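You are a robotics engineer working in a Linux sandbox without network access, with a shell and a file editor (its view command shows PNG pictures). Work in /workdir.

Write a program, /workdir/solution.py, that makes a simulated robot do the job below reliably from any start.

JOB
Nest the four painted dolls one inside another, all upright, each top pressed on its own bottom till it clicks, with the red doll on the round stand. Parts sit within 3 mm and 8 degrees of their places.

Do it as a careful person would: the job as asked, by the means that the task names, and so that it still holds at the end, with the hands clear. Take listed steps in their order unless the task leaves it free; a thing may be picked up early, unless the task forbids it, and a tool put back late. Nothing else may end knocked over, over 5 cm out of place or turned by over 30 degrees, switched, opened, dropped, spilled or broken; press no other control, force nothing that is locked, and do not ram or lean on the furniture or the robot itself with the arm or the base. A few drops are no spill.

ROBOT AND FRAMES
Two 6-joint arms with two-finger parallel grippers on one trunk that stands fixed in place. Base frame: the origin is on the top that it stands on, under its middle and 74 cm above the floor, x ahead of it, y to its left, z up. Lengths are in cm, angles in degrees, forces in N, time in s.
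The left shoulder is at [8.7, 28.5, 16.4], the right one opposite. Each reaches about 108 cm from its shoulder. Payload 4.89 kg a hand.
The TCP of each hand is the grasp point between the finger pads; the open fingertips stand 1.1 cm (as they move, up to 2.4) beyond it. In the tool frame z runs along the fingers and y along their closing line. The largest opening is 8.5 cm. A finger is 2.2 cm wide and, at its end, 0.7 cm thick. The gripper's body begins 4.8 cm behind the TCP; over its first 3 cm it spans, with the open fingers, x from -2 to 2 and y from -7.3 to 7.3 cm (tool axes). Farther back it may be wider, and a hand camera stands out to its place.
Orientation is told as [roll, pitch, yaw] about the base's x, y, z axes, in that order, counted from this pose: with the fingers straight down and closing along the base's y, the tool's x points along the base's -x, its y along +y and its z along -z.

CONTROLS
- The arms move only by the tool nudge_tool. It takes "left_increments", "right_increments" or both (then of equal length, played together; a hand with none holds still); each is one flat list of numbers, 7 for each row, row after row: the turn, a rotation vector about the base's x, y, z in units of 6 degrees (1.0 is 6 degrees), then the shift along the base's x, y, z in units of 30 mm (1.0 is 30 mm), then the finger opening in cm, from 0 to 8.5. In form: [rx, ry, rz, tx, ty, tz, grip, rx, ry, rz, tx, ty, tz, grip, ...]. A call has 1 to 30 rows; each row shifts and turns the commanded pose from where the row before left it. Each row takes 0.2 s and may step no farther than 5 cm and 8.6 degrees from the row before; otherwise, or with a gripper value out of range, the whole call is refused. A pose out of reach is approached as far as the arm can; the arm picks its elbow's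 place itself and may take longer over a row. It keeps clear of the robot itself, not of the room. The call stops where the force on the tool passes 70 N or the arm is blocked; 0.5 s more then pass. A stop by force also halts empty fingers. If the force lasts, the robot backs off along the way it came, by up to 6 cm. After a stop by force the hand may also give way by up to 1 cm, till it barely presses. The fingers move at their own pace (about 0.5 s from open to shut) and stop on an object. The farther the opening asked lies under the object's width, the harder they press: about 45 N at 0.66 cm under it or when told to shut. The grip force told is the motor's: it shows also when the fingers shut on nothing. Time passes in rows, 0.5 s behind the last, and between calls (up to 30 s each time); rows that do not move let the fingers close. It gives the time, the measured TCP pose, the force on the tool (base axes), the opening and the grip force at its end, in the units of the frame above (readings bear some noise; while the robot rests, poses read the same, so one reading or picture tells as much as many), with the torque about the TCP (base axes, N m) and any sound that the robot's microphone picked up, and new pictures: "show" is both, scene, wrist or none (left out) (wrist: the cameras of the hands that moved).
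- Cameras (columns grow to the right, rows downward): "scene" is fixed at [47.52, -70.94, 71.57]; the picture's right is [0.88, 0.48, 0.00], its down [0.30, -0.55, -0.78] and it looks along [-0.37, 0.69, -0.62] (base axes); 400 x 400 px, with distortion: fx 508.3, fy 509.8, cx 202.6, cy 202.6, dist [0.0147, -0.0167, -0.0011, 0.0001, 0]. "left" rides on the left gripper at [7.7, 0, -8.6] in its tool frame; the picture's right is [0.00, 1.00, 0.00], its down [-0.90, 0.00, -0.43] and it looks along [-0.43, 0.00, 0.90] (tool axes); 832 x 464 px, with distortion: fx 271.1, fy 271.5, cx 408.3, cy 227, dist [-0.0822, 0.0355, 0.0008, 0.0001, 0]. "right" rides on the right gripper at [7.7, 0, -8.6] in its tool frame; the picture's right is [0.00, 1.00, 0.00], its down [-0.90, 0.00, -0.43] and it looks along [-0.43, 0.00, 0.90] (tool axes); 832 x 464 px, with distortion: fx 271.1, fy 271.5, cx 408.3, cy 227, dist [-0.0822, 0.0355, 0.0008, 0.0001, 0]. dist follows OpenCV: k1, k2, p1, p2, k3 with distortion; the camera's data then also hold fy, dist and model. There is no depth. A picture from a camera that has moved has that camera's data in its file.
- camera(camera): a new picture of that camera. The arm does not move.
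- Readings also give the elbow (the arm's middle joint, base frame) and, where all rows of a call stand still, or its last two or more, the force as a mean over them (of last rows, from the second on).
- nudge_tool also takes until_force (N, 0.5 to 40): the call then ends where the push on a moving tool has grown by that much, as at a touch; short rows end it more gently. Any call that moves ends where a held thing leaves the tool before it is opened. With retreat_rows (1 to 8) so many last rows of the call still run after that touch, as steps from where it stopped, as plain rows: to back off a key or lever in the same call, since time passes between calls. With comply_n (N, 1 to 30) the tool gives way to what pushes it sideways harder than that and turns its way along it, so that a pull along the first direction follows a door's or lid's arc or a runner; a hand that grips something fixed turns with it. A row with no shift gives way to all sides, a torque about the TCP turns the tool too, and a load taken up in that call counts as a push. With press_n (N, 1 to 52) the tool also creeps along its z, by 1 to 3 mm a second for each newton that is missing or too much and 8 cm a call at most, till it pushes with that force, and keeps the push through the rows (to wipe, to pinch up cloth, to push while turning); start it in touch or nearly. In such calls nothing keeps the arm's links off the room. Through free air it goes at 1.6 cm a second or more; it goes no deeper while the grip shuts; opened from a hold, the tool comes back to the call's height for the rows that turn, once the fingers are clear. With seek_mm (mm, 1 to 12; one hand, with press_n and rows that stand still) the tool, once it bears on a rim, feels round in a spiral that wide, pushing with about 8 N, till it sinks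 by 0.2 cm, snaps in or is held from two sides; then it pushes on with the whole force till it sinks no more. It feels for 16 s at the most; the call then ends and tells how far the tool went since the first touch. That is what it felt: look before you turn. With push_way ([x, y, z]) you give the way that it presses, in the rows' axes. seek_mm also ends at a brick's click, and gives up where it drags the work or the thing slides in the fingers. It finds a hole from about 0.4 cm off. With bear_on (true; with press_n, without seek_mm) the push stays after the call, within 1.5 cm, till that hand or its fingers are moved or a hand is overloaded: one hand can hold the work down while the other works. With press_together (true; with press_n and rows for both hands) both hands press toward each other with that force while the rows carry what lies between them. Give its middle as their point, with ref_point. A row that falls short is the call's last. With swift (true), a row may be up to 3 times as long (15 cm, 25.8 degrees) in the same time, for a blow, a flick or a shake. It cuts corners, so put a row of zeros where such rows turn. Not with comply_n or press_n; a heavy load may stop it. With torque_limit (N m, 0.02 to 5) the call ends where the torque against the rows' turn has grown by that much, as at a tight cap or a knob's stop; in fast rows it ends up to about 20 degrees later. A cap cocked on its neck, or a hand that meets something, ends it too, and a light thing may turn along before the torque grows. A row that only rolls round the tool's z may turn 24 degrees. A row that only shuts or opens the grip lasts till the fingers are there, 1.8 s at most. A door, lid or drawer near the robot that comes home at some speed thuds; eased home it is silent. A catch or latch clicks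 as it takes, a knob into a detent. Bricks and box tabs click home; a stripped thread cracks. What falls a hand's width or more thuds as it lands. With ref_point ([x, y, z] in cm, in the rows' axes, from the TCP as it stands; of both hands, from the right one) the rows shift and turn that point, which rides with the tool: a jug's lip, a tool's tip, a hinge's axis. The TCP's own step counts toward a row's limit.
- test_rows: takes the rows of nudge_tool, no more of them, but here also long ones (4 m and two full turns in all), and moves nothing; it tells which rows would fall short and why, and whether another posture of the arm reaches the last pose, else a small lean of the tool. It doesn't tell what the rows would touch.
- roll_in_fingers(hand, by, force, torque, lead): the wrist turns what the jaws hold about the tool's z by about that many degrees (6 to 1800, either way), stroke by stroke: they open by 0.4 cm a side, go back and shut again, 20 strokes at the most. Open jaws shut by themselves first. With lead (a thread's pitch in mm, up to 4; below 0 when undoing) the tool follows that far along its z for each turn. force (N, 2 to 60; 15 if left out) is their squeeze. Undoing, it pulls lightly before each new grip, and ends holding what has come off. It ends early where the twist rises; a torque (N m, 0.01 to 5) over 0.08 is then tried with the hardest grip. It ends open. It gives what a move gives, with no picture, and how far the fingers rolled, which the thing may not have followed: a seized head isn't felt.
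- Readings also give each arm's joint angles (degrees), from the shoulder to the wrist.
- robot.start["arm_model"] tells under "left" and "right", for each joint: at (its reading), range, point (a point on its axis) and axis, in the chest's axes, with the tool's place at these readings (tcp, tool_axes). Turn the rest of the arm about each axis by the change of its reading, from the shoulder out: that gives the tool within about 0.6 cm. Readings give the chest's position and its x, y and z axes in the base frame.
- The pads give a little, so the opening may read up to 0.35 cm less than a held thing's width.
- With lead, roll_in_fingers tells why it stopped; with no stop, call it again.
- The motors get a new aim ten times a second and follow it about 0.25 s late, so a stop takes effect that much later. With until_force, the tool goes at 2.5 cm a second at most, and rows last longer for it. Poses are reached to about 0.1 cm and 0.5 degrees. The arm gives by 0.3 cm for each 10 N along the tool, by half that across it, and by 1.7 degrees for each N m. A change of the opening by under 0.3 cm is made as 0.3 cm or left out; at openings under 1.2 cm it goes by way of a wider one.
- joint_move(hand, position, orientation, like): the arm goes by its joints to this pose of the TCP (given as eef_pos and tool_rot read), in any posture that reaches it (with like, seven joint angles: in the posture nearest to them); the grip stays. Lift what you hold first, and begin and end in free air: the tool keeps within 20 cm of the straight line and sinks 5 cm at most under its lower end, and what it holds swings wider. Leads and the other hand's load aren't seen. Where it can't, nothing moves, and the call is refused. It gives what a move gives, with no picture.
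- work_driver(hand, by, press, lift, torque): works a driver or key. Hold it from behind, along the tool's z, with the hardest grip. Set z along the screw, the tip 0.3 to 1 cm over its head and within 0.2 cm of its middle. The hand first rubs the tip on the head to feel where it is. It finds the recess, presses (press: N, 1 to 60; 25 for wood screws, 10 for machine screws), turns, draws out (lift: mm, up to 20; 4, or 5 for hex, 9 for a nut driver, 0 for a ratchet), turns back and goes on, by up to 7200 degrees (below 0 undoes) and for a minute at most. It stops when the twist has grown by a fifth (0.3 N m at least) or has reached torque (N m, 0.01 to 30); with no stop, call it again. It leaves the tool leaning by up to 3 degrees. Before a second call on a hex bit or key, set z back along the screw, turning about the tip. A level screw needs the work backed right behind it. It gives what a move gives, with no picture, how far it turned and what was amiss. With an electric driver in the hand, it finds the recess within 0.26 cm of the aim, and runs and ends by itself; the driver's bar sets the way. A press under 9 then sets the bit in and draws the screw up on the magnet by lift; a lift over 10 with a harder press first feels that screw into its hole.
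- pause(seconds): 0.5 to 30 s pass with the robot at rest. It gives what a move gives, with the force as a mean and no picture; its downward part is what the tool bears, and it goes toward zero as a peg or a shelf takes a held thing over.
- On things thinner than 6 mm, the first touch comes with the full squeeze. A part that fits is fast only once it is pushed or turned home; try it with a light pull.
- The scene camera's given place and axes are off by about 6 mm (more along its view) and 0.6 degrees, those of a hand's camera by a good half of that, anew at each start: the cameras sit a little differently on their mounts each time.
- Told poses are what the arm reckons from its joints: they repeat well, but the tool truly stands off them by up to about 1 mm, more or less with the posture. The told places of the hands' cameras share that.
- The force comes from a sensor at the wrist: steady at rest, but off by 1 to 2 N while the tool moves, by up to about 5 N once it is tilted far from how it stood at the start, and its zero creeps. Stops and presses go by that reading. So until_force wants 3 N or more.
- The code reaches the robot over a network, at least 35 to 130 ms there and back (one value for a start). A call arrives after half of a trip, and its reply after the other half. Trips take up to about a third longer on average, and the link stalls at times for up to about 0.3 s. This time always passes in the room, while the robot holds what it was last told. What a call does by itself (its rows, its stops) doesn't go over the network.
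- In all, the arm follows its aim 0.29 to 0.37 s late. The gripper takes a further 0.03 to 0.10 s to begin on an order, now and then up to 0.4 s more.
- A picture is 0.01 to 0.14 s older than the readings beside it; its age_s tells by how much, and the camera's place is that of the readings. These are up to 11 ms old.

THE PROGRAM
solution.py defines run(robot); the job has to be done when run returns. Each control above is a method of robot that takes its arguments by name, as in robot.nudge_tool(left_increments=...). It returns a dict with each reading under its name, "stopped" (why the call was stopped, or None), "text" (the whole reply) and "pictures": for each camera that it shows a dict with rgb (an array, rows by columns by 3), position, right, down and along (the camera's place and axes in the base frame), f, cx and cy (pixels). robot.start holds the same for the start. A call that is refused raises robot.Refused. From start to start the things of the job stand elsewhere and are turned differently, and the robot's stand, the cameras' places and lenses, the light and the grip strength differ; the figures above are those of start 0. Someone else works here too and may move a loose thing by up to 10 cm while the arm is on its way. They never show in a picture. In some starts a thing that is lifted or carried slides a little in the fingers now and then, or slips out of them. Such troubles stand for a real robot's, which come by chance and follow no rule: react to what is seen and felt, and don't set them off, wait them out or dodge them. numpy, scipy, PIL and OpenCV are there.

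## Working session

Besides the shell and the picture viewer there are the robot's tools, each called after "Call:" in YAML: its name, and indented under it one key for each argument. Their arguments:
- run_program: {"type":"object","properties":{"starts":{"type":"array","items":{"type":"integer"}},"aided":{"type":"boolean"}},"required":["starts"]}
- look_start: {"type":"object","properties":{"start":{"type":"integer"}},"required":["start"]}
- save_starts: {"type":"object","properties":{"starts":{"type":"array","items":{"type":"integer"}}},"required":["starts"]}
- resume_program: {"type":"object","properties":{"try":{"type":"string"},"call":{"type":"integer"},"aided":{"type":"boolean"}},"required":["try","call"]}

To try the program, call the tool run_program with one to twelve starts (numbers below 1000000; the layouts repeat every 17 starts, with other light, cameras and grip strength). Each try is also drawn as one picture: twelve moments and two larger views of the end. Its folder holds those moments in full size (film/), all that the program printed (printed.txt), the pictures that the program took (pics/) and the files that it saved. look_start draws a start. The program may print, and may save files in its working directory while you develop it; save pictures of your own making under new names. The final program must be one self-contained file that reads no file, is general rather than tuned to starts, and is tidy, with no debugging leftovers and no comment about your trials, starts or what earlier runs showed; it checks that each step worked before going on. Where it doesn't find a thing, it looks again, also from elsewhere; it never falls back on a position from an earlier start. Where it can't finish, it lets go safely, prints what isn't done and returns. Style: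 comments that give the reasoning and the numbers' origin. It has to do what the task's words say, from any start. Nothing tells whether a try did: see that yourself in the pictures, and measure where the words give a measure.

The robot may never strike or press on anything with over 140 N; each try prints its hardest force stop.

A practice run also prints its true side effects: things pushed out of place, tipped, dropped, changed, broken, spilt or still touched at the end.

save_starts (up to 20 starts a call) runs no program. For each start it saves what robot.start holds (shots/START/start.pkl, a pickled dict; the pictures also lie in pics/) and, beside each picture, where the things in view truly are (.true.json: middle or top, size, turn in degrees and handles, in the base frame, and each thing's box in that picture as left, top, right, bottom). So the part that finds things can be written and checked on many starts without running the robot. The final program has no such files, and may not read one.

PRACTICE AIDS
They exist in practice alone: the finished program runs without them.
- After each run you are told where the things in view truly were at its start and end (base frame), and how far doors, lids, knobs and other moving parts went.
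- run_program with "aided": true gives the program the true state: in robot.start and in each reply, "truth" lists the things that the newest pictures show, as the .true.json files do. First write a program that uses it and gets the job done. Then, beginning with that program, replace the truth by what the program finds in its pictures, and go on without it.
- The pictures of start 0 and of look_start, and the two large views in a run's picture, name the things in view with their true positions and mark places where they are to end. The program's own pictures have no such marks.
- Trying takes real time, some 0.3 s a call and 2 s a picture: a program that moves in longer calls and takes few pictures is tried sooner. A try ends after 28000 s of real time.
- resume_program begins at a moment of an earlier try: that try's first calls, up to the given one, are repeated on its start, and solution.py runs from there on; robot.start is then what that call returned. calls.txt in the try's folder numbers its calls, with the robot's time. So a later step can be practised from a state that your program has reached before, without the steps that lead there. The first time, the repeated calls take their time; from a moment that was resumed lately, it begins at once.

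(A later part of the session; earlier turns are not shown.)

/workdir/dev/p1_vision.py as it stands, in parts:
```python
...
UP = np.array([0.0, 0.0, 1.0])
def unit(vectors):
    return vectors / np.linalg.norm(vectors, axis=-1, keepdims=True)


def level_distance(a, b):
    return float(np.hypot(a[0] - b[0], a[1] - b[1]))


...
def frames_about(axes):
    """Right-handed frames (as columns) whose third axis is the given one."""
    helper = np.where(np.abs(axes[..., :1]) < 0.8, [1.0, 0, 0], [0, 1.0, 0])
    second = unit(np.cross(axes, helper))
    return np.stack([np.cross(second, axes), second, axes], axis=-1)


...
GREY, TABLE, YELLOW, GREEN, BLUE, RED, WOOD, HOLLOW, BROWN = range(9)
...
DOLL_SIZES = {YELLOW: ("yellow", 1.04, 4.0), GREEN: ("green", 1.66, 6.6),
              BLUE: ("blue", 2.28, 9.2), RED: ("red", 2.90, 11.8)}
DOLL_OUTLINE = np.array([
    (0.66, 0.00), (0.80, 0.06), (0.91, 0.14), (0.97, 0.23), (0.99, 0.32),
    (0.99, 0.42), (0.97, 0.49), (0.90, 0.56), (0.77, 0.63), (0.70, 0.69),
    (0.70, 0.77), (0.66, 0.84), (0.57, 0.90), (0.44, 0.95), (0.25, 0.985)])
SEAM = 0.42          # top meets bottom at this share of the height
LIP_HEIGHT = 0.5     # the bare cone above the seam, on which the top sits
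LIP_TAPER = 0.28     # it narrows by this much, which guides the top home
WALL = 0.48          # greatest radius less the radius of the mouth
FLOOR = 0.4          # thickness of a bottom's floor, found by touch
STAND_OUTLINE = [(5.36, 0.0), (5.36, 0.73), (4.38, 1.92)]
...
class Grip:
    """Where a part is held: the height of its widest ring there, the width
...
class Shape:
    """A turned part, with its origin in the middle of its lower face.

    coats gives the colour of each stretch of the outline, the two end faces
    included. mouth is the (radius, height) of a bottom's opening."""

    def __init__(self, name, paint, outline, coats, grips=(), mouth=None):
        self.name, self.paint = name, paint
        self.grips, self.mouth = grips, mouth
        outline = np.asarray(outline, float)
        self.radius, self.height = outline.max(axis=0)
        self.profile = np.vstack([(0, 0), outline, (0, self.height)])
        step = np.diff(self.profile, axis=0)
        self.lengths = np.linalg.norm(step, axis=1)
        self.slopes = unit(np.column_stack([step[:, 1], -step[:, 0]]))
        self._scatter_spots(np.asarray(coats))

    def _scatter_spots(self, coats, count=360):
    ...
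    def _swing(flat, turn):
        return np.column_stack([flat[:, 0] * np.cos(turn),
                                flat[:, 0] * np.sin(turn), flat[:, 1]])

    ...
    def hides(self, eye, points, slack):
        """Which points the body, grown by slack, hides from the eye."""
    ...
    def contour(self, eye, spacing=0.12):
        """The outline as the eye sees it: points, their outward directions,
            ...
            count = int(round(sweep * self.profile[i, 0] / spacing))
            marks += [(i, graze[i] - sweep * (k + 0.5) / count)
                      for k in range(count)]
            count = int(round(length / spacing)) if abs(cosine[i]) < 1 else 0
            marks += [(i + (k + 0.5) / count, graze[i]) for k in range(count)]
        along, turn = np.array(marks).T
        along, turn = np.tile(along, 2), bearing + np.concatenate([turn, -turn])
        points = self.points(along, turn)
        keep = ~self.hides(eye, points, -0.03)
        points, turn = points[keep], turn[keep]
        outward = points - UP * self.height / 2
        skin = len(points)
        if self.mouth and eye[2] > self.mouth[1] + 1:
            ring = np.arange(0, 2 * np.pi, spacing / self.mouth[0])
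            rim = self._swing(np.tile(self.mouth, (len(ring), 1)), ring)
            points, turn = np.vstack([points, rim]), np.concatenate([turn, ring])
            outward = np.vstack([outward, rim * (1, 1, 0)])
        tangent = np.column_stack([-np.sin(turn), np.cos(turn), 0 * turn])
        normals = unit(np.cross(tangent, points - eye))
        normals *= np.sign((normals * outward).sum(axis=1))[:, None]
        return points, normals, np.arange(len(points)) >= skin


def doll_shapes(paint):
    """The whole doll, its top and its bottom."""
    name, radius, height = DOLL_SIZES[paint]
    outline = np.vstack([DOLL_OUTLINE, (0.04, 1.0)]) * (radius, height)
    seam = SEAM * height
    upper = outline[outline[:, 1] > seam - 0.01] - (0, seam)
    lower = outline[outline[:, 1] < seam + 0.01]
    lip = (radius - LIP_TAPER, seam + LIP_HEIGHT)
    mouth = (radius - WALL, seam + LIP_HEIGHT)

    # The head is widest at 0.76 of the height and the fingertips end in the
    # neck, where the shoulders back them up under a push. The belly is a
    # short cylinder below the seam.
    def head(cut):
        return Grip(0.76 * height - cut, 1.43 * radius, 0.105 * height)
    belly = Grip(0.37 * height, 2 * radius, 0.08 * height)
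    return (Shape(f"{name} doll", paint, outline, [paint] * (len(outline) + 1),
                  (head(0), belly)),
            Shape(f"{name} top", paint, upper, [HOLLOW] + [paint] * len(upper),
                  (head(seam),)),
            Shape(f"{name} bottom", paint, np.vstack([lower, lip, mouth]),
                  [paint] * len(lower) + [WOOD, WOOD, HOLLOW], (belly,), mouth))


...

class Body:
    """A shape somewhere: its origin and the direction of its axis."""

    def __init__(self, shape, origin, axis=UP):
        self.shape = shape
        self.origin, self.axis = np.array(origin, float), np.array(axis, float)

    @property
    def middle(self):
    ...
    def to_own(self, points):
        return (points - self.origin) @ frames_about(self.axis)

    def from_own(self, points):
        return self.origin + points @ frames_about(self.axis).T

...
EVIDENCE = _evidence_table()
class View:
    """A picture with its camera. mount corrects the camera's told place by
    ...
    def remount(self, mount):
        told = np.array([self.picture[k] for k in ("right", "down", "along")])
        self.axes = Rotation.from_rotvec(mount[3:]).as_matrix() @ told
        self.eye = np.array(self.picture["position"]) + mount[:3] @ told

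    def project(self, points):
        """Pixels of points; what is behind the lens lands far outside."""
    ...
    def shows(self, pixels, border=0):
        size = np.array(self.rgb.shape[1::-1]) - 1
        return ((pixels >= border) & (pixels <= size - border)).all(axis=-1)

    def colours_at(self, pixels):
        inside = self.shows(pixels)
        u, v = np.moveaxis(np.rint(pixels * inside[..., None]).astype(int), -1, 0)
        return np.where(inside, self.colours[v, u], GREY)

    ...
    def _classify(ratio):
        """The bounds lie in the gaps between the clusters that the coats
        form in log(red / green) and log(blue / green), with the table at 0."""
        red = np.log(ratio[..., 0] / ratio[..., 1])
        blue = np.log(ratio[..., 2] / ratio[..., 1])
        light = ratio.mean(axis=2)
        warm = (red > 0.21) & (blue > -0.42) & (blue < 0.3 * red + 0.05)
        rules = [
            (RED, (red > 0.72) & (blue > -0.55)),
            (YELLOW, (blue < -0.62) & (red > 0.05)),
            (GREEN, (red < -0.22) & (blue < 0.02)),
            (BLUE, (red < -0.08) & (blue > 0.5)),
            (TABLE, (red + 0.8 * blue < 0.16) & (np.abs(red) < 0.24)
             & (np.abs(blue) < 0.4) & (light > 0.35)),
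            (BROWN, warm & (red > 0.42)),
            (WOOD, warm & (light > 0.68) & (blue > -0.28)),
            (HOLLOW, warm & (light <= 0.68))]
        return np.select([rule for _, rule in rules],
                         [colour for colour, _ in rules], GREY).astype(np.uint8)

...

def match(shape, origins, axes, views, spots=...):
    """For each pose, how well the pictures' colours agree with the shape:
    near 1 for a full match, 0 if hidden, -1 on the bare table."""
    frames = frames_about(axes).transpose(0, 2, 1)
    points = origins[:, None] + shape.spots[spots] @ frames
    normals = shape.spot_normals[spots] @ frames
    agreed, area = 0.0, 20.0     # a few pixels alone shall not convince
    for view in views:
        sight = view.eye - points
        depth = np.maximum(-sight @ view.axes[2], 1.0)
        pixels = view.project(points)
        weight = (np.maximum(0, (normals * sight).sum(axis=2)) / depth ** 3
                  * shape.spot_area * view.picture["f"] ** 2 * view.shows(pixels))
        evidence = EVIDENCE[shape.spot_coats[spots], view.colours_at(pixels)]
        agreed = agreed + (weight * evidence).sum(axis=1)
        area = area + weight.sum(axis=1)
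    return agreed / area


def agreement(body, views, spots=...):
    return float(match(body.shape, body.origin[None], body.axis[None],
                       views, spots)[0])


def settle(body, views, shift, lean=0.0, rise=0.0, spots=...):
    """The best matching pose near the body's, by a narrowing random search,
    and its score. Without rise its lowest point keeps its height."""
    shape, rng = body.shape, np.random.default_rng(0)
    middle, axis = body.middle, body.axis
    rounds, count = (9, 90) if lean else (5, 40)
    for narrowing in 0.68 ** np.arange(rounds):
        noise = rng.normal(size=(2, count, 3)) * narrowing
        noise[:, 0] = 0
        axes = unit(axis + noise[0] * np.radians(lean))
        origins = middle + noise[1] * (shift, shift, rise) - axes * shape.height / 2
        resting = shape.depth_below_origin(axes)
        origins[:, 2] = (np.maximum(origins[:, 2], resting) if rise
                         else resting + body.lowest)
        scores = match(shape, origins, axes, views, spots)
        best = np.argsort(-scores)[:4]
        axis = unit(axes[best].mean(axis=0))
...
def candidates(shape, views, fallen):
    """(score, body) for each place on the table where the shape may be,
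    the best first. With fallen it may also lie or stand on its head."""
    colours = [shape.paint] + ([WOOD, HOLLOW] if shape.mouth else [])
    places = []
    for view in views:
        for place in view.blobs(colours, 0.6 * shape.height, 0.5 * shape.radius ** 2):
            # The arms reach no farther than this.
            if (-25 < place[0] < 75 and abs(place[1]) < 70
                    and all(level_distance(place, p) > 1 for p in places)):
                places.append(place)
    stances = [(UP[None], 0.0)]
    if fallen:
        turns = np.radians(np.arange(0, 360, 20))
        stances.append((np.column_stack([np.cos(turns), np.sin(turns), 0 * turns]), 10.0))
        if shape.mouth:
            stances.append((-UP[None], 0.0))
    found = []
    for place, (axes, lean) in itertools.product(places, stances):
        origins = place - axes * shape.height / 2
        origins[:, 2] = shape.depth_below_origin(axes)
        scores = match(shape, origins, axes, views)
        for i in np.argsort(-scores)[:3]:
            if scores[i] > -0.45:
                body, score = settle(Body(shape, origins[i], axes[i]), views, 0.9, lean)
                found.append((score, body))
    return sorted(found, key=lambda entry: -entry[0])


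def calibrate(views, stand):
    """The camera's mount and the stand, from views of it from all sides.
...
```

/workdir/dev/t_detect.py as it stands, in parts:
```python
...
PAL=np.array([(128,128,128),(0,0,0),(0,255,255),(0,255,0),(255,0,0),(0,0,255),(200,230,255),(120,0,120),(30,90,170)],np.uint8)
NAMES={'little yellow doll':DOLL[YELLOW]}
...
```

View /tmp/a.png

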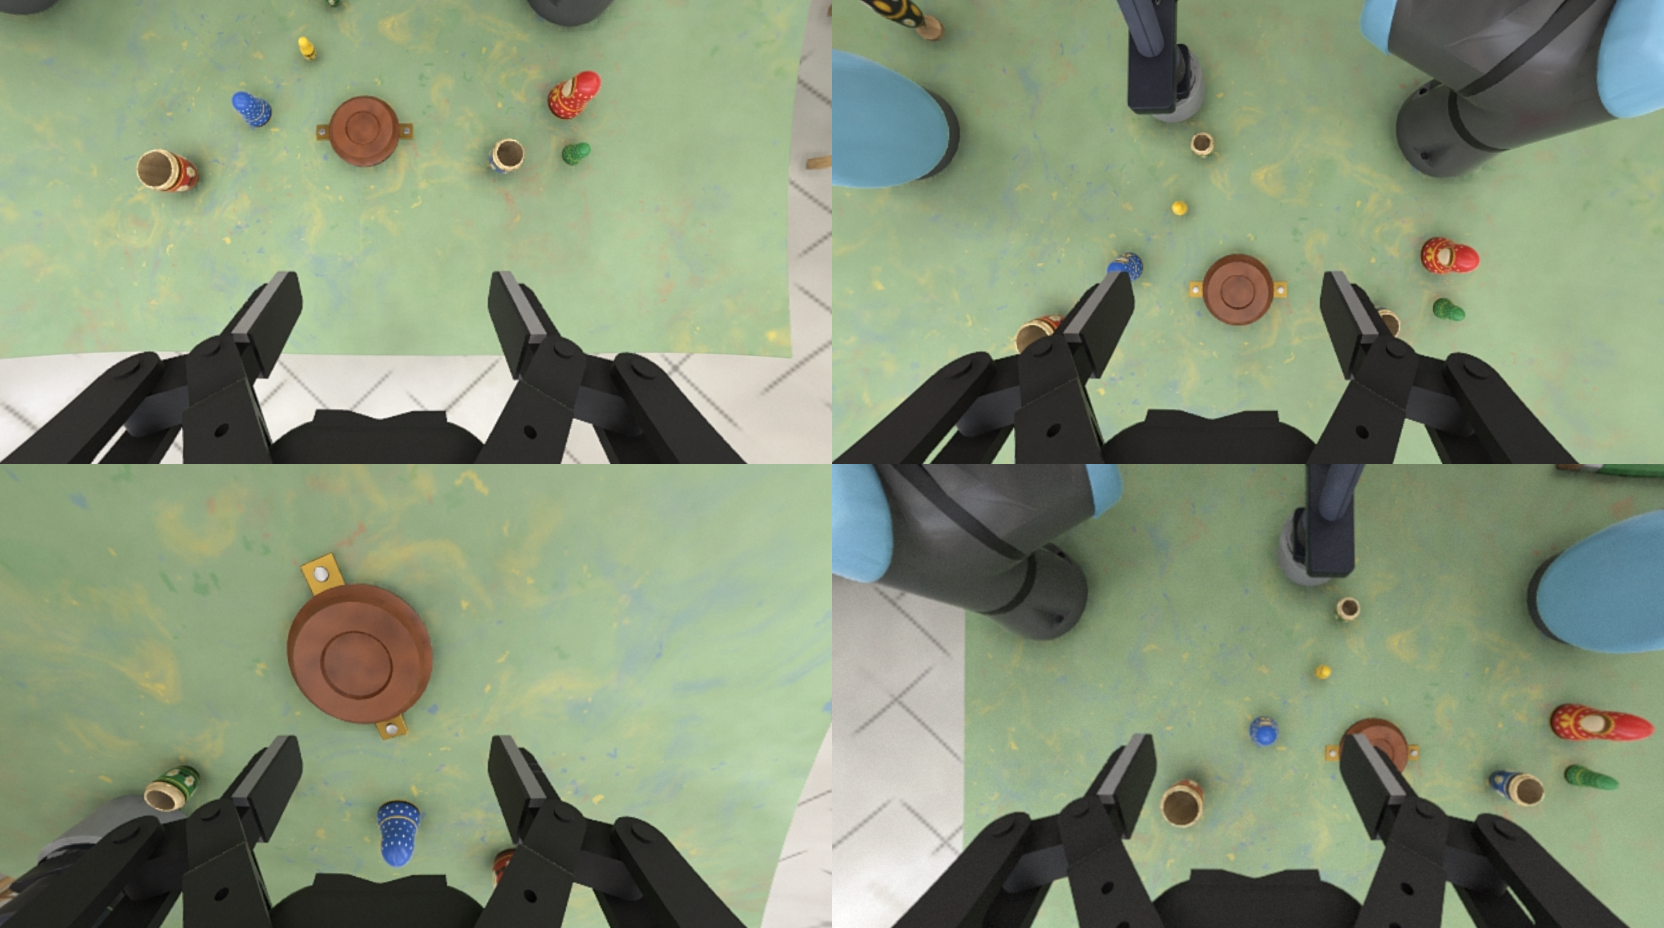

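```bash
cd /workdir/dev; cat > t_crops.py <<'E'
import pickle,glob,sys
from p1_vision import *
from t_detect import PAL,NAMES
rows=[]
for name in sys.argv[1:]:
  a=[];b=[]
  for d in sorted(glob.glob('../runs/008_*')):
    L=pickle.load(open(d+'/log.pkl','rb'))
    for tag,c,o in L:
        if tag!='survey': continue
        T={t['name']:t for t in o['truth']}
        if name not in T: continue
        v=View(o['pictures'][c]); p=v.project(np.array(T[name]['centre'],float))
        if not v.shows(p,20) or p[1]>270: continue
        x,y=p.astype(int)
        a.append(cv2.resize(v.rgb[y-20:y+20,x-20:x+20,::-1].astype(np.uint8),None,fx=3,fy=3,interpolation=0)); b.append(cv2.resize(PAL[v.colours[y-20:y+20,x-20:x+20]],None,fx=3,fy=3,interpolation=0)); break
  while len(a)<12: a.append(a[0]*0); b.append(a[0]*0)
  rows+= [np.hstack(a),np.hstack(b)]
cv2.imwrite('/tmp/a.png',np.vstack(rows))
E
python3 t_crops.py 'green doll top' 'little yellow doll' 'green doll bottom' 'blue doll top'
python3 - <<'E'
import json,glob,numpy as np
for s in range(17):
    T={}
    for f in glob.glob(f'/workdir/shots/{s}/pics/*.true.json')+glob.glob(f'/workdir/shots/{s}/*.true.json'):
        j=json.load(open(f)); j=j['things'] if isinstance(j,dict) and 'things' in j else j
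        for t in j: T[t['name']]=t
    print(s,[(n,t['centre'],t['size']) for n,t in T.items() if 'doll' not in n])
E
```

```text
0 [('painted wooden egg', [55.0, 58.0, 3.5], [4.0, 4.0, 7.0]), ('paint brush', [56.0, -26.0, 0.6], [1.1, 19.0, 1.2]), ('paint pot', [55.0, -40.0, 2.6], [4.8, 4.8, 5.2])]
1 []
2 []
3 [('paint pot', [38.9, 74.2, 2.6], [4.8, 4.8, 5.2]), ('paint brush', [28.3, 65.1, 0.6], [1.1, 19.0, 1.2])]
4 [('paint pot', [38.9, 74.2, 2.6], [4.8, 4.8, 5.2])]
5 []
6 []
7 [('paint pot', [65.0, -50.0, 2.6], [4.8, 4.8, 5.2]), ('paint brush', [66.0, -36.0, 0.6], [1.1, 19.0, 1.2])]
8 []
9 []
10 []
11 []
12 []
13 []
14 []
15 []
16 []
```

View /tmp/a.png

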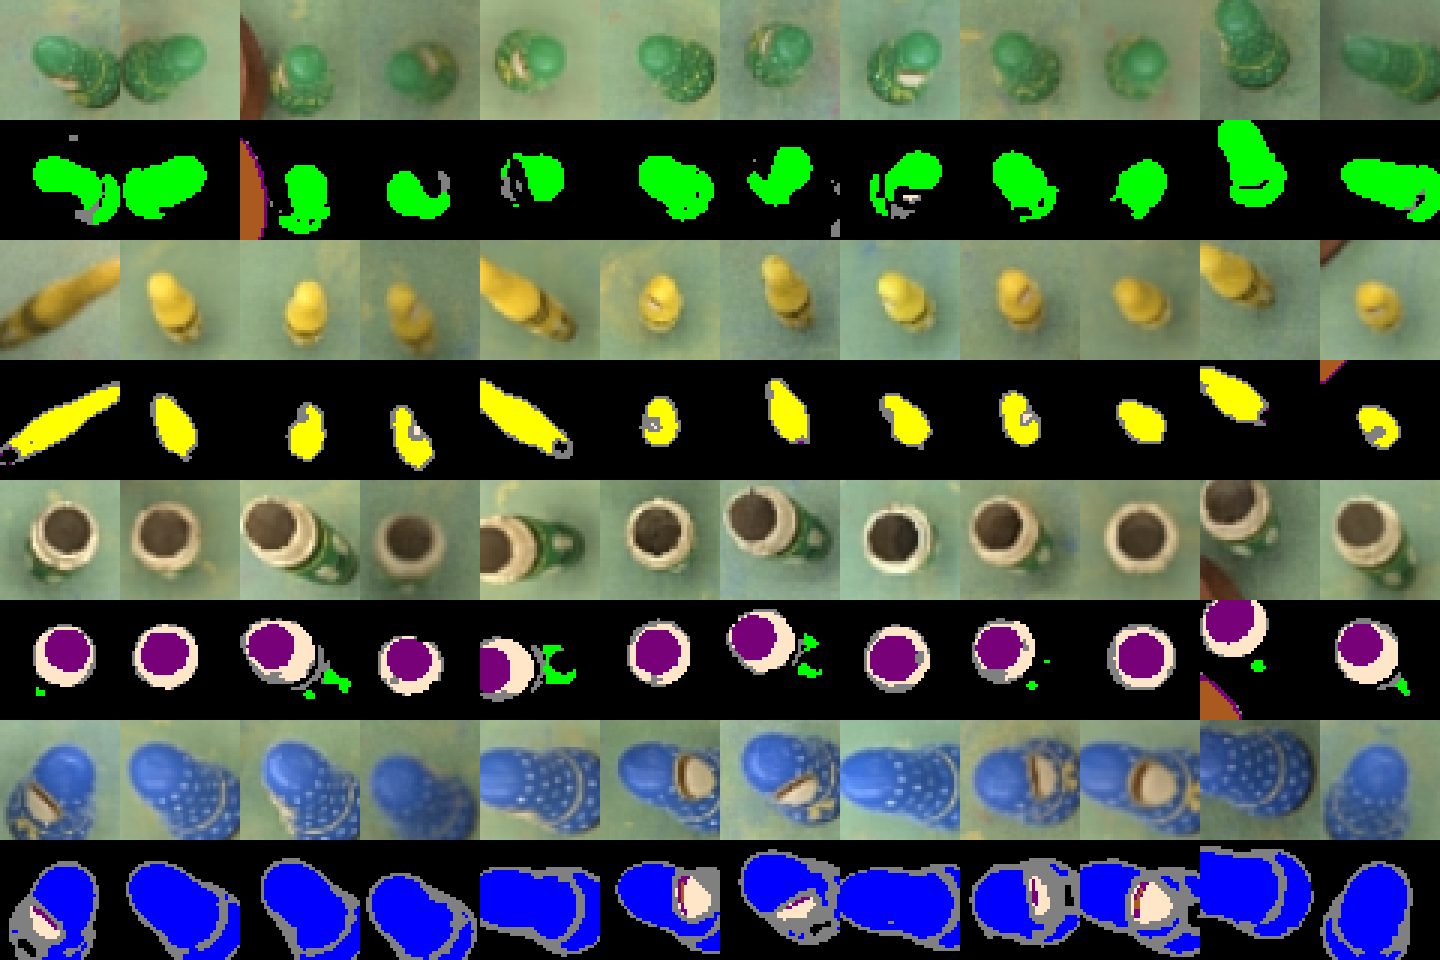

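```bash
cd /workdir/dev; python3 - <<'E'
import pickle,glob,numpy as np
for d in sorted(glob.glob('../runs/008_*')):
    L=pickle.load(open(d+'/log.pkl','rb')); T={}
    for a,c,o in L:
        for t in o['truth']: T[t['name']]=t
    P=np.array([t['centre'][:2] for n,t in T.items() if 'doll' in n])
    print(d[-7:],[(n,t['centre'][:2],round(float(np.linalg.norm(P-t['centre'][:2],axis=1).min()))) for n,t in T.items() if 'doll' not in n])
E
python3 - <<'E'
import cv2,numpy as np,glob,pickle
L=pickle.load(open('/workdir/runs/005_start16/log.pkl','rb'))
want=['lifted little yellow doll','near little yellow doll','done little yellow doll','over green doll top','near green doll top','near green doll bottom','done green doll bottom','near blue doll top','done blue doll top','over red doll top','near red doll top','done blue doll bottom']
ims=[o['pictures'][c]['rgb'][60:420,228:588,::-1] for w in want for a,c,o,l in L if a==w]
cv2.imwrite('/tmp/a.png',np.vstack([np.hstack(ims[i*4:i*4+4]) for i in range(3)]))
E
```

```text
_start0 [('painted wooden egg', [55.0, 58.0], 43), ('paint brush', [56.0, -26.0], 29), ('paint pot', [55.0, -40.0], 37)]
_start2 []
start20 [('paint brush', [28.3, 65.1], 40), ('paint pot', [38.9, 74.2], 50)]
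start21 [('paint brush', [28.3, 65.1], 29), ('paint pot', [38.9, 74.2], 38)]
start22 []
start23 []
start25 [('paint pot', [31.8, 67.2], 43), ('paint brush', [21.2, 58.0], 37)]
start27 []
start28 []
start29 []
start30 []
_start7 [('paint pot', [65.0, -50.0], 35), ('paint brush', [66.0, -36.0], 27), ('painted wooden egg', [65.0, 48.0], 38)]
```

View /tmp/a.png

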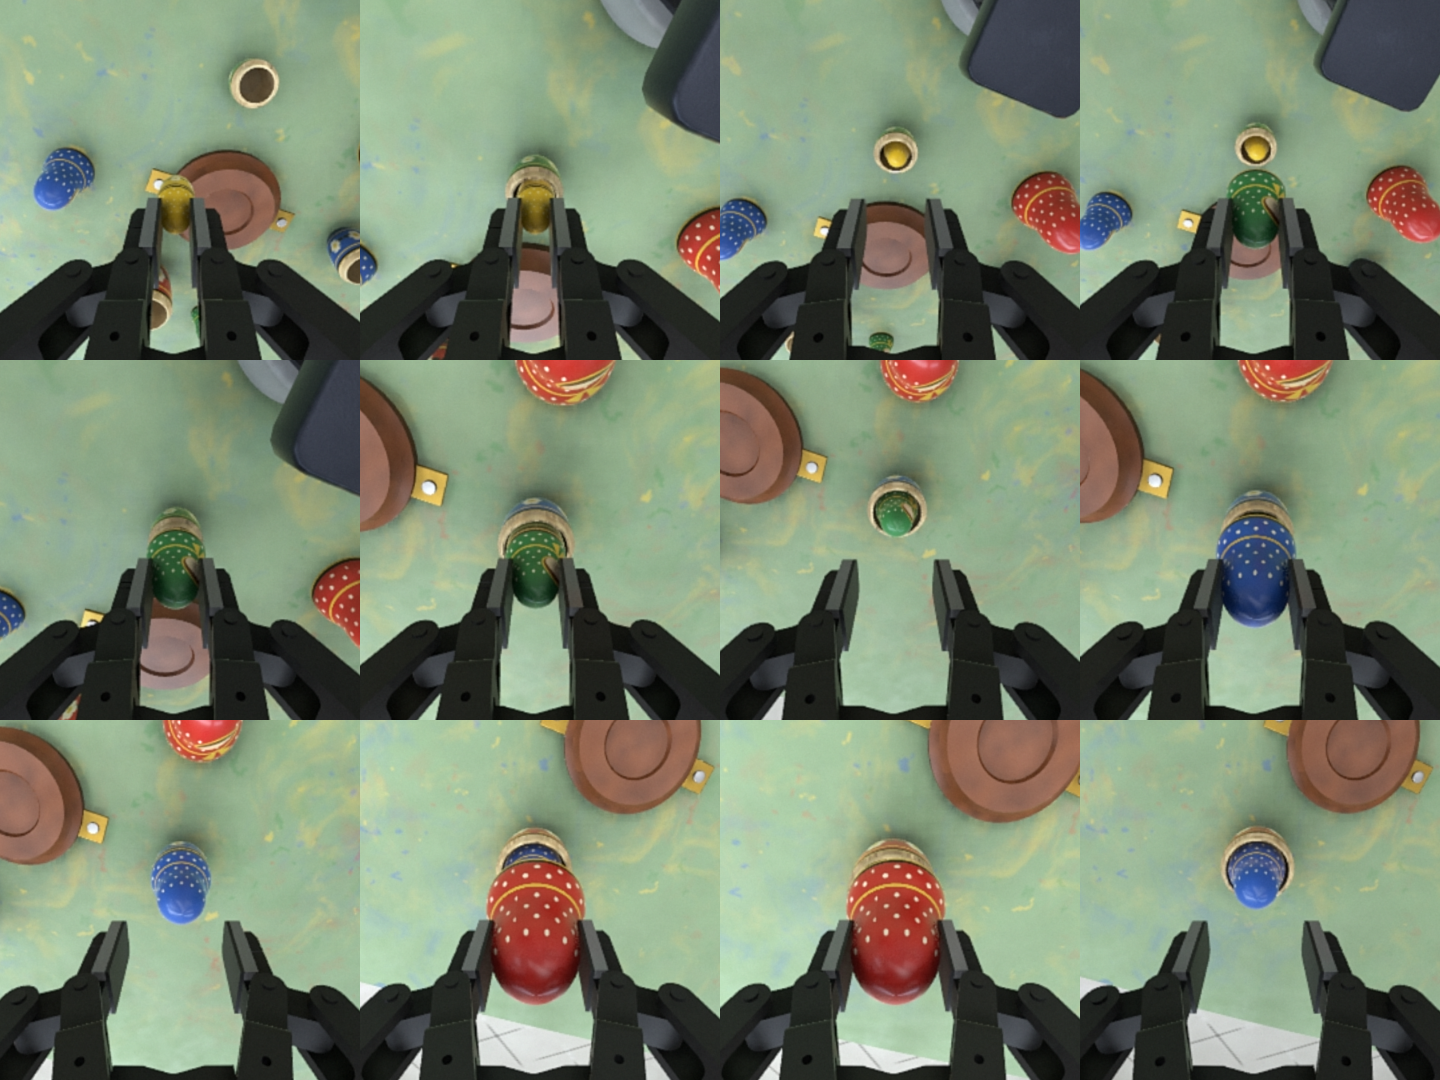

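```bash
cd /workdir/dev; python3 - <<'E'
s=open('p1_vision.py').read()
s=s.replace('''    included. mouth is the (radius, height) of a bottom's opening."""

    def __init__(self, name, paint, outline, coats, grips=(), mouth=None):
        self.name, self.paint = name, paint
        self.grips, self.mouth = grips, mouth
''','''    included. mouth is the (radius, height) of a bottom's opening; what
    stands out above it is loose, and so is left out of the contour."""

    def __init__(self, name, paint, outline, coats, grip=None, mouth=None):
        self.name, self.paint = name, paint
        self.grip, self.mouth = grip, mouth
        self.coats = sorted(set(coats))
''')
s=s.replace('''        keep = ~self.hides(eye, points, -0.03)
        points, turn = points[keep], turn[keep]
        outward = points - UP * self.height / 2
        skin = len(points)
        if self.mouth and eye[2] > self.mouth[1] + 1:
            ring = np.arange(0, 2 * np.pi, spacing / self.mouth[0])
            rim = self._swing(np.tile(self.mouth, (len(ring), 1)), ring)
            points, turn = np.vstack([points, rim]), np.concatenate([turn, ring])
            outward = np.vstack([outward, rim * (1, 1, 0)])
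        tangent = np.column_stack([-np.sin(turn), np.cos(turn), 0 * turn])
        normals = unit(np.cross(tangent, points - eye))
        normals *= np.sign((normals * outward).sum(axis=1))[:, None]
        return points, normals, np.arange(len(points)) >= skin
''','''        top = self.mouth[1] if self.mouth else self.height
        outward = points - UP * top / 2
        skin = len(points)
        if self.mouth and eye[2] > top + 1:
            ring = np.arange(0, 2 * np.pi, spacing / self.mouth[0])
            rim = self._swing(np.tile(self.mouth, (len(ring), 1)), ring)
            points, turn = np.vstack([points, rim]), np.concatenate([turn, ring])
            outward = np.vstack([outward, rim * (1, 1, 0)])
        tangent = np.column_stack([-np.sin(turn), np.cos(turn), 0 * turn])
        normals = unit(np.cross(tangent, points - eye))
        normals *= np.sign((normals * outward).sum(axis=1))[:, None]
        keep = (points[:, 2] < top + 1e-6) & ~self.hides(eye, points, -0.03)
        return points[keep], normals[keep], (np.arange(len(points)) >= skin)[keep]
''')
a=s.index('def doll_shapes'); b=s.index('class Body')
s=s[:a]+'''def doll_outline(paint):
    return np.vstack([DOLL_OUTLINE, (0.04, 1.0)]) * DOLL_SIZES[paint][1:]


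def head_grip(paint, cut=0.0):
    """The head is widest at 0.76 of the height. The fingertips end in the
    neck, where the shoulders back them up under a push."""
    _, radius, height = DOLL_SIZES[paint]
    return Grip(0.76 * height - cut, 1.43 * radius, 0.105 * height)


def whole_doll(paint):
    outline = doll_outline(paint)
    return Shape(f"{DOLL_SIZES[paint][0]} doll", paint, outline,
                 [paint] * (len(outline) + 1), head_grip(paint))


def doll_top(paint):
    name, _, height = DOLL_SIZES[paint]
    outline = doll_outline(paint) - (0, SEAM * height)
    outline = outline[outline[:, 1] > -0.01]
    return Shape(f"{name} top", paint, outline, [HOLLOW] + [paint] * len(outline),
                 head_grip(paint, SEAM * height))


def doll_bottom(paint, inner=None):
    """A bottom, empty or with the inner doll standing in it. It is held by
    its belly, a short cylinder below the seam."""
    name, radius, height = DOLL_SIZES[paint]
    outline = doll_outline(paint)
    outline = outline[outline[:, 1] < SEAM * height + 0.01]
    rim = SEAM * height + LIP_HEIGHT
    mouth = (radius - WALL, rim)
    coats = [paint] * len(outline) + [WOOD, WOOD, HOLLOW]
    outline = np.vstack([outline, (radius - LIP_TAPER, rim), mouth])
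    if inner:
        doll = doll_outline(inner) + (0, FLOOR)
        upper = doll[doll[:, 1] > rim + 0.05]
        waist = np.interp(rim, doll[:, 1], doll[:, 0])
        outline = np.vstack([outline, (waist, rim + 0.01), upper])
        coats[-1:] = [inner] * (len(upper) + 2)
    return Shape(f"{name} bottom" + (" with a doll in it" if inner else ""),
                 paint, outline, coats,
                 Grip(0.37 * height, 2 * radius, 0.08 * height), mouth)


INNER = {GREEN: YELLOW, BLUE: GREEN, RED: BLUE}
DOLL = {paint: whole_doll(paint) for paint in DOLL_SIZES}
TOP = {paint: doll_top(paint) for paint in INNER}
BOTTOM = {paint: doll_bottom(paint) for paint in INNER}
FILLED = {paint: doll_bottom(paint, inner) for paint, inner in INNER.items()}
STAND = Shape("stand", BROWN, STAND_OUTLINE, [BROWN] * 4)


'''+s[b:]
s=s.replace('''             & (np.abs(blue) < 0.4) & (light > 0.35)),''','''             & (np.abs(blue) < 0.33) & (light > 0.7)),''')
a=s.index('def match('); b=s.index('def agreement')
s=s[:a]+'''def match(shape, origins, axes, views, spots=...):
    """For each pose, how well the pictures' colours agree with the shape:
    near 1 for a full match, 0 if hidden, -1 on the bare table. The shape's
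    own colours just outside its contour count against it, since they show
    that the thing is larger."""
    frames = frames_about(axes).transpose(0, 2, 1)
    points = origins[:, None] + shape.spots[spots] @ frames
    normals = shape.spot_normals[spots] @ frames
    agreed, area = 0.0, 20.0     # a few pixels alone shall not convince
    for view in views:
        sight = view.eye - points
        depth = np.maximum(-sight @ view.axes[2], 1.0)
        pixels = view.project(points)
        weight = (np.maximum(0, (normals * sight).sum(axis=2)) / depth ** 3
                  * shape.spot_area * view.picture["f"] ** 2 * view.shows(pixels))
        evidence = EVIDENCE[shape.spot_coats[spots], view.colours_at(pixels)]
        outside = view.colours_at(view.project(halo(shape, origins, axes, view.eye)))
        excess = np.isin(outside, shape.coats).mean(axis=1, keepdims=True)
        agreed = agreed + (weight * (evidence - 0.8 * excess)).sum(axis=1)
        area = area + weight.sum(axis=1)
    return agreed / area


def halo(shape, origins, axes, eye, gap=0.3):
    """For each pose, points all round the shape as the eye sees it, a gap
    outside it. Each is the shape's farthest point in one direction."""
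    sight = unit(origins + axes * shape.height / 2 - eye)
    turns = np.linspace(0, 2 * np.pi, 20, endpoint=False)
    ways = (np.column_stack([np.cos(turns), np.sin(turns), 0 * turns])
            @ frames_about(sight).transpose(0, 2, 1))
    # Tipped back by the angle that the shape fills, they touch it as the
    # sight lines do.
    size = np.hypot(shape.radius, shape.height / 2) / np.linalg.norm(
        origins + axes * shape.height / 2 - eye, axis=1)
    ways = unit(ways - 0.7 * (size[:, None] * sight)[:, None])
    axial = (ways * axes[:, None]).sum(axis=2, keepdims=True)
    radial = ways - axial * axes[:, None]
    spread = np.linalg.norm(radial, axis=2, keepdims=True) + 1e-9
    radii, heights = shape.profile.T
    best = (spread * radii + axial * heights).argmax(axis=2)[..., None]
    return (origins[:, None] + heights[best] * axes[:, None]
            + radii[best] * radial / spread + gap * ways)


'''+s[b:]
s=s.replace('''    colours = [shape.paint] + ([WOOD, HOLLOW] if shape.mouth else [])
''','''    colours = shape.coats if shape.mouth else [shape.paint]
''')
open('p1_vision.py','w').write(s)
E
cat > t_cal.py <<'E'
import pickle,glob,time,sys
import p1_vision
from p1_vision import *
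from t_detect import NAMES
np.set_printoptions(precision=2,suppress=True,linewidth=200)
for d in sorted(glob.glob('../runs/008_*')):
    L=pickle.load(open(d+'/log.pkl','rb')); t0=time.time()
    VV=[]; line=d[-7:]
    for hand in ('left','right'):
        V=[View(o['pictures'][c]) for a,c,o in L if c==hand]
        st=candidates(STAND,V[:2],False)[0][1]
        m,st,e=calibrate([v for v in V if agreement(st,[v])>0.3],st)
        for v in V: v.remount(m)
        VV+=V[:2]; line+=f' {m[:3]} {np.degrees(m[3:])} {st.origin[:2]} {e:.2f}'
    print(line)
    T={t['name']:t for t in L[0][2]['truth']}
    line='   '
    for n,s in list(NAMES.items())+[('x',FILLED[GREEN]),('x',FILLED[RED]),('x',DOLL[GREEN]),('x',DOLL[RED])]:
        c=candidates(s,VV,False)
        if not c: line+=' NONE'; continue
        b=c[0][1]; other=[x for x,y in c if level_distance(y.origin,b.origin)>3]
        line+=f" {c[0][0]:.2f}/{other[0] if other else -1:.2f}/{level_distance(b.origin,T[n]['centre']):.1f}" if n in T else f" {c[0][0]:.2f}"
    print(line,round(time.time()-t0,1))
E
python3 t_cal.py
```

```text
_start0 [-0.01  1.07 -0.54] [-0.27 -0.17  0.18] [15.31  9.95] 0.08 [-0.23  0.06  0.04] [-0.15 -0.21 -0.33] [14.55 10.07] 0.13
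    0.22/-1.00/0.1 0.33/-0.07/0.4 0.18/0.16/0.3 0.31/-1.00/0.4 0.43/0.02/0.5 0.58/-1.00/0.4 0.01/0.00/70.1 0.02 0.02 -0.08 0.25 3.5
_start2 [ 0.7   0.09 -0.02] [-0.2   0.33 -0.04] [30.48  9.93] 0.09 [-0.35  0.19  0.01] [-0.05  0.08  0.11] [30.51  9.98] 0.16
    0.40/0.06/0.0 0.65/0.26/0.1 0.34/0.25/0.1 0.59/-1.00/0.1 0.46/0.11/0.2 0.52/-1.00/0.1 0.50/0.01/0.1 0.26 -0.14 0.24 0.04 2.7
start20 [ 0.02 -0.24  0.22] [-0.28  0.    0.39] [32.17 10.25] 0.10 [ 0.36 -0.12  0.36] [ 0.22  0.16 -0.19] [32.18 10.23] 0.11
    0.37/-1.00/0.1 0.36/-0.30/0.1 0.39/0.14/0.1 0.60/-1.00/0.0 0.60/-0.01/0.1 0.48/-1.00/0.2 0.44/-0.00/0.1 -0.03 0.04 -0.09 0.05 2.7
start21 [ 0.32 -0.41 -0.44] [ 0.03 -0.39 -0.13] [32.16 10.23] 0.15 [ 0.21  0.06 -0.06] [ 0.29 -0.2  -0.28] [32.16 10.22] 0.13
    0.39/-1.00/0.1 0.46/-0.28/0.0 0.39/0.05/0.1 0.59/-1.00/0.1 0.49/0.08/0.1 0.64/-1.00/0.1 0.51/-0.01/0.1 -0.04 -0.05 -0.08 0.08 2.4
start22 [-0.03 -0.35  0.32] [ 0.51 -0.29 -0.43] [25.45 -0.05] 0.11 [-0.12  0.01  0.34] [ 0.52 -0.16 -0.12] [25.51 -0.07] 0.12
    0.53/-1.00/0.1 0.07/-1.00/0.1 0.22/0.20/0.2 0.67/-1.00/0.0 0.50/0.09/0.1 0.56/-1.00/0.1 0.53/0.01/0.1 0.02 0.02 -0.14 -0.10 2.4
start23 [ 0.1   0.15 -0.68] [ 0.23  0.03 -0.07] [20.48  5.06] 0.16 [ 0.08 -0.06 -0.25] [ 0.    0.12 -0.24] [20.6   5.02] 0.10
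    0.41/-0.43/0.1 0.50/-1.00/0.1 0.30/0.13/0.1 0.51/-1.00/0.0 0.42/0.12/0.1 0.55/-1.00/0.1 0.55/-0.02/0.2 0.01 0.03 -0.02 0.09 2.5
start25 [-0.38  0.13 -0.2 ] [ 0.64 -0.37  0.03] [25.11  3.23] 0.13 [0.02 0.36 0.63] [ 0.27 -0.38  0.11] [25.14  3.13] 0.12
    0.39/-1.00/0.1 0.26/-0.26/0.0 0.36/0.13/0.1 0.40/-1.00/0.1 0.41/0.09/0.1 0.67/-1.00/0.0 0.44/0.01/0.0 -0.06 0.03 -0.13 -0.05 2.4
start27 [-0.3   0.02  0.38] [-0.03  0.04 -0.13] [30.47  9.98] 0.10 [-0.05  0.19  0.69] [ 0.2   0.   -0.11] [30.5 10. ] 0.11
    0.34/0.10/0.1 0.39/0.09/0.1 0.37/0.12/0.0 0.63/-1.00/0.1 0.44/0.03/0.1 0.68/-1.00/0.1 0.54/-0.07/0.1 0.08 -0.30 0.04 -0.02 2.6
start28 [-0.02  0.21  0.34] [-0.1  -0.13 -0.18] [30.53 14.99] 0.13 [0.   0.03 0.32] [ 0.02 -0.13 -0.26] [30.57 14.95] 0.13
    0.45/0.10/0.1 0.38/0.06/0.1 0.30/0.07/0.1 0.57/-1.00/0.1 0.49/0.02/0.2 0.77/-1.00/0.2 0.51/0.02/0.2 0.07 -0.13 0.01 0.06 2.5
start29 [-0.14 -0.17  0.22] [ 0.26 -0.24  0.17] [30.59 -0.05] 0.15 [-0.19 -0.   -0.35] [0.35 0.2  0.32] [30.51 -0.04] 0.13
    0.50/-1.00/0.1 0.38/-0.08/0.1 0.38/0.13/0.1 0.46/-1.00/0.1 0.57/0.08/0.1 0.56/-1.00/0.3 0.58/0.04/0.2 0.02 0.02 0.01 0.03 2.8
start30 [ 0.32 -0.03  1.28] [ 0.46 -0.32  0.43] [30.43 -5.01] 0.16 [-0.16  0.03 -0.24] [ 0.04 -0.1  -0.01] [30.43 -4.99] 0.10
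    0.48/-1.00/0.1 0.48/-0.10/0.1 0.51/0.14/0.0 0.77/-1.00/0.1 0.53/0.04/0.1 0.71/-0.15/0.1 0.29/0.04/0.3 0.06 0.02 -0.04 0.01 2.7
_start7 [ 0.08 -0.14 -0.54] [ 0.19 -0.31  0.15] [24.52 -0.02] 0.10 [-0.07 -0.35 -0.07] [ 0.61  0.06 -0.31] [24.46  0.06] 0.14
    0.33/-1.00/0.1 0.73/-0.17/0.0 0.47/0.15/0.1 0.74/-1.00/0.0 0.62/0.04/0.0 0.58/-1.00/0.0 0.48/0.02/0.1 0.06 0.03 0.34 0.04 2.7
```

```bash
cd /workdir/dev; cat > t_cal2.py <<'E'
import pickle,glob,time,sys
from p1_vision import *
from t_detect import NAMES,PAL
np.set_printoptions(precision=2,suppress=True,linewidth=200)
d='../runs/008_start22'
L=pickle.load(open(d+'/log.pkl','rb')); VV=[]
for hand in ('left','right'):
    V=[View(o['pictures'][c]) for a,c,o in L if c==hand]
    st=candidates(STAND,V[:2],False)[0][1]
    m,st,e=calibrate([v for v in V if agreement(st,[v])>0.3],st)
    for v in V: v.remount(m)
    VV+=V[:2]
print([(t['name'],t['centre']) for t in L[0][2]['truth']])
rows=[]
for s in (TOP[GREEN],BOTTOM[GREEN]):
    c=candidates(s,VV,False); print([(round(a,2),b.origin) for a,b in c[:6]])
    b=c[0][1]; print([round(agreement(b,[v]),2) for v in VV]); A=[]
    for v in VV:
        p=v.project(b.middle); 
        for im in (v.rgb[...,::-1].astype(np.uint8),PAL[v.colours]):
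            im=cv2.resize(cv2.getRectSubPix(im.copy(),(60,60),tuple(p)),None,fx=3,fy=3,interpolation=0)
            for q in v.project(b.from_own(s.contour(b.to_own(v.eye))[0])): cv2.circle(im,tuple(((q-p+30)*3).astype(int)),0,(255,0,255))
            for q in v.project(halo(s,b.origin[None],b.axis[None],v.eye)[0]): cv2.circle(im,tuple(((q-p+30)*3).astype(int)),1,(255,255,0))
            A.append(im)
    rows.append(np.hstack(A))
cv2.imwrite('/tmp/a.png',np.vstack(rows))
E
python3 t_cal2.py
```

```text
[('red doll bottom', [19.5, -11.6, 2.7]), ('blue doll bottom', [32.6, -11.1, 2.2]), ('green doll bottom', [46.1, -28.5, 1.6]), ('little yellow doll', [16.9, -25.4, 2.0]), ('green doll top', [42.4, 27.8, 1.9]), ('blue doll top', [38.1, -18.8, 2.7]), ('red doll top', [29.8, 19.6, 3.4])]
[(0.07, array([42.48, 27.8 ,  0.  ]))]
[0.16, 0.01, 0.07, 0.07]
[(0.22, array([ 46.05, -28.7 ,   0.  ])), (0.2, array([ 32.18, -11.55,   0.  ])), (0.2, array([ 32.19, -11.56,   0.  ])), (0.19, array([ 32.34, -11.64,   0.  ])), (0.03, array([17.67, 66.7 ,  0.  ])), (-0.12, array([ 18.31, -12.28,   0.  ]))]
[0.34, 0.0, 0.17, 0.39]
```

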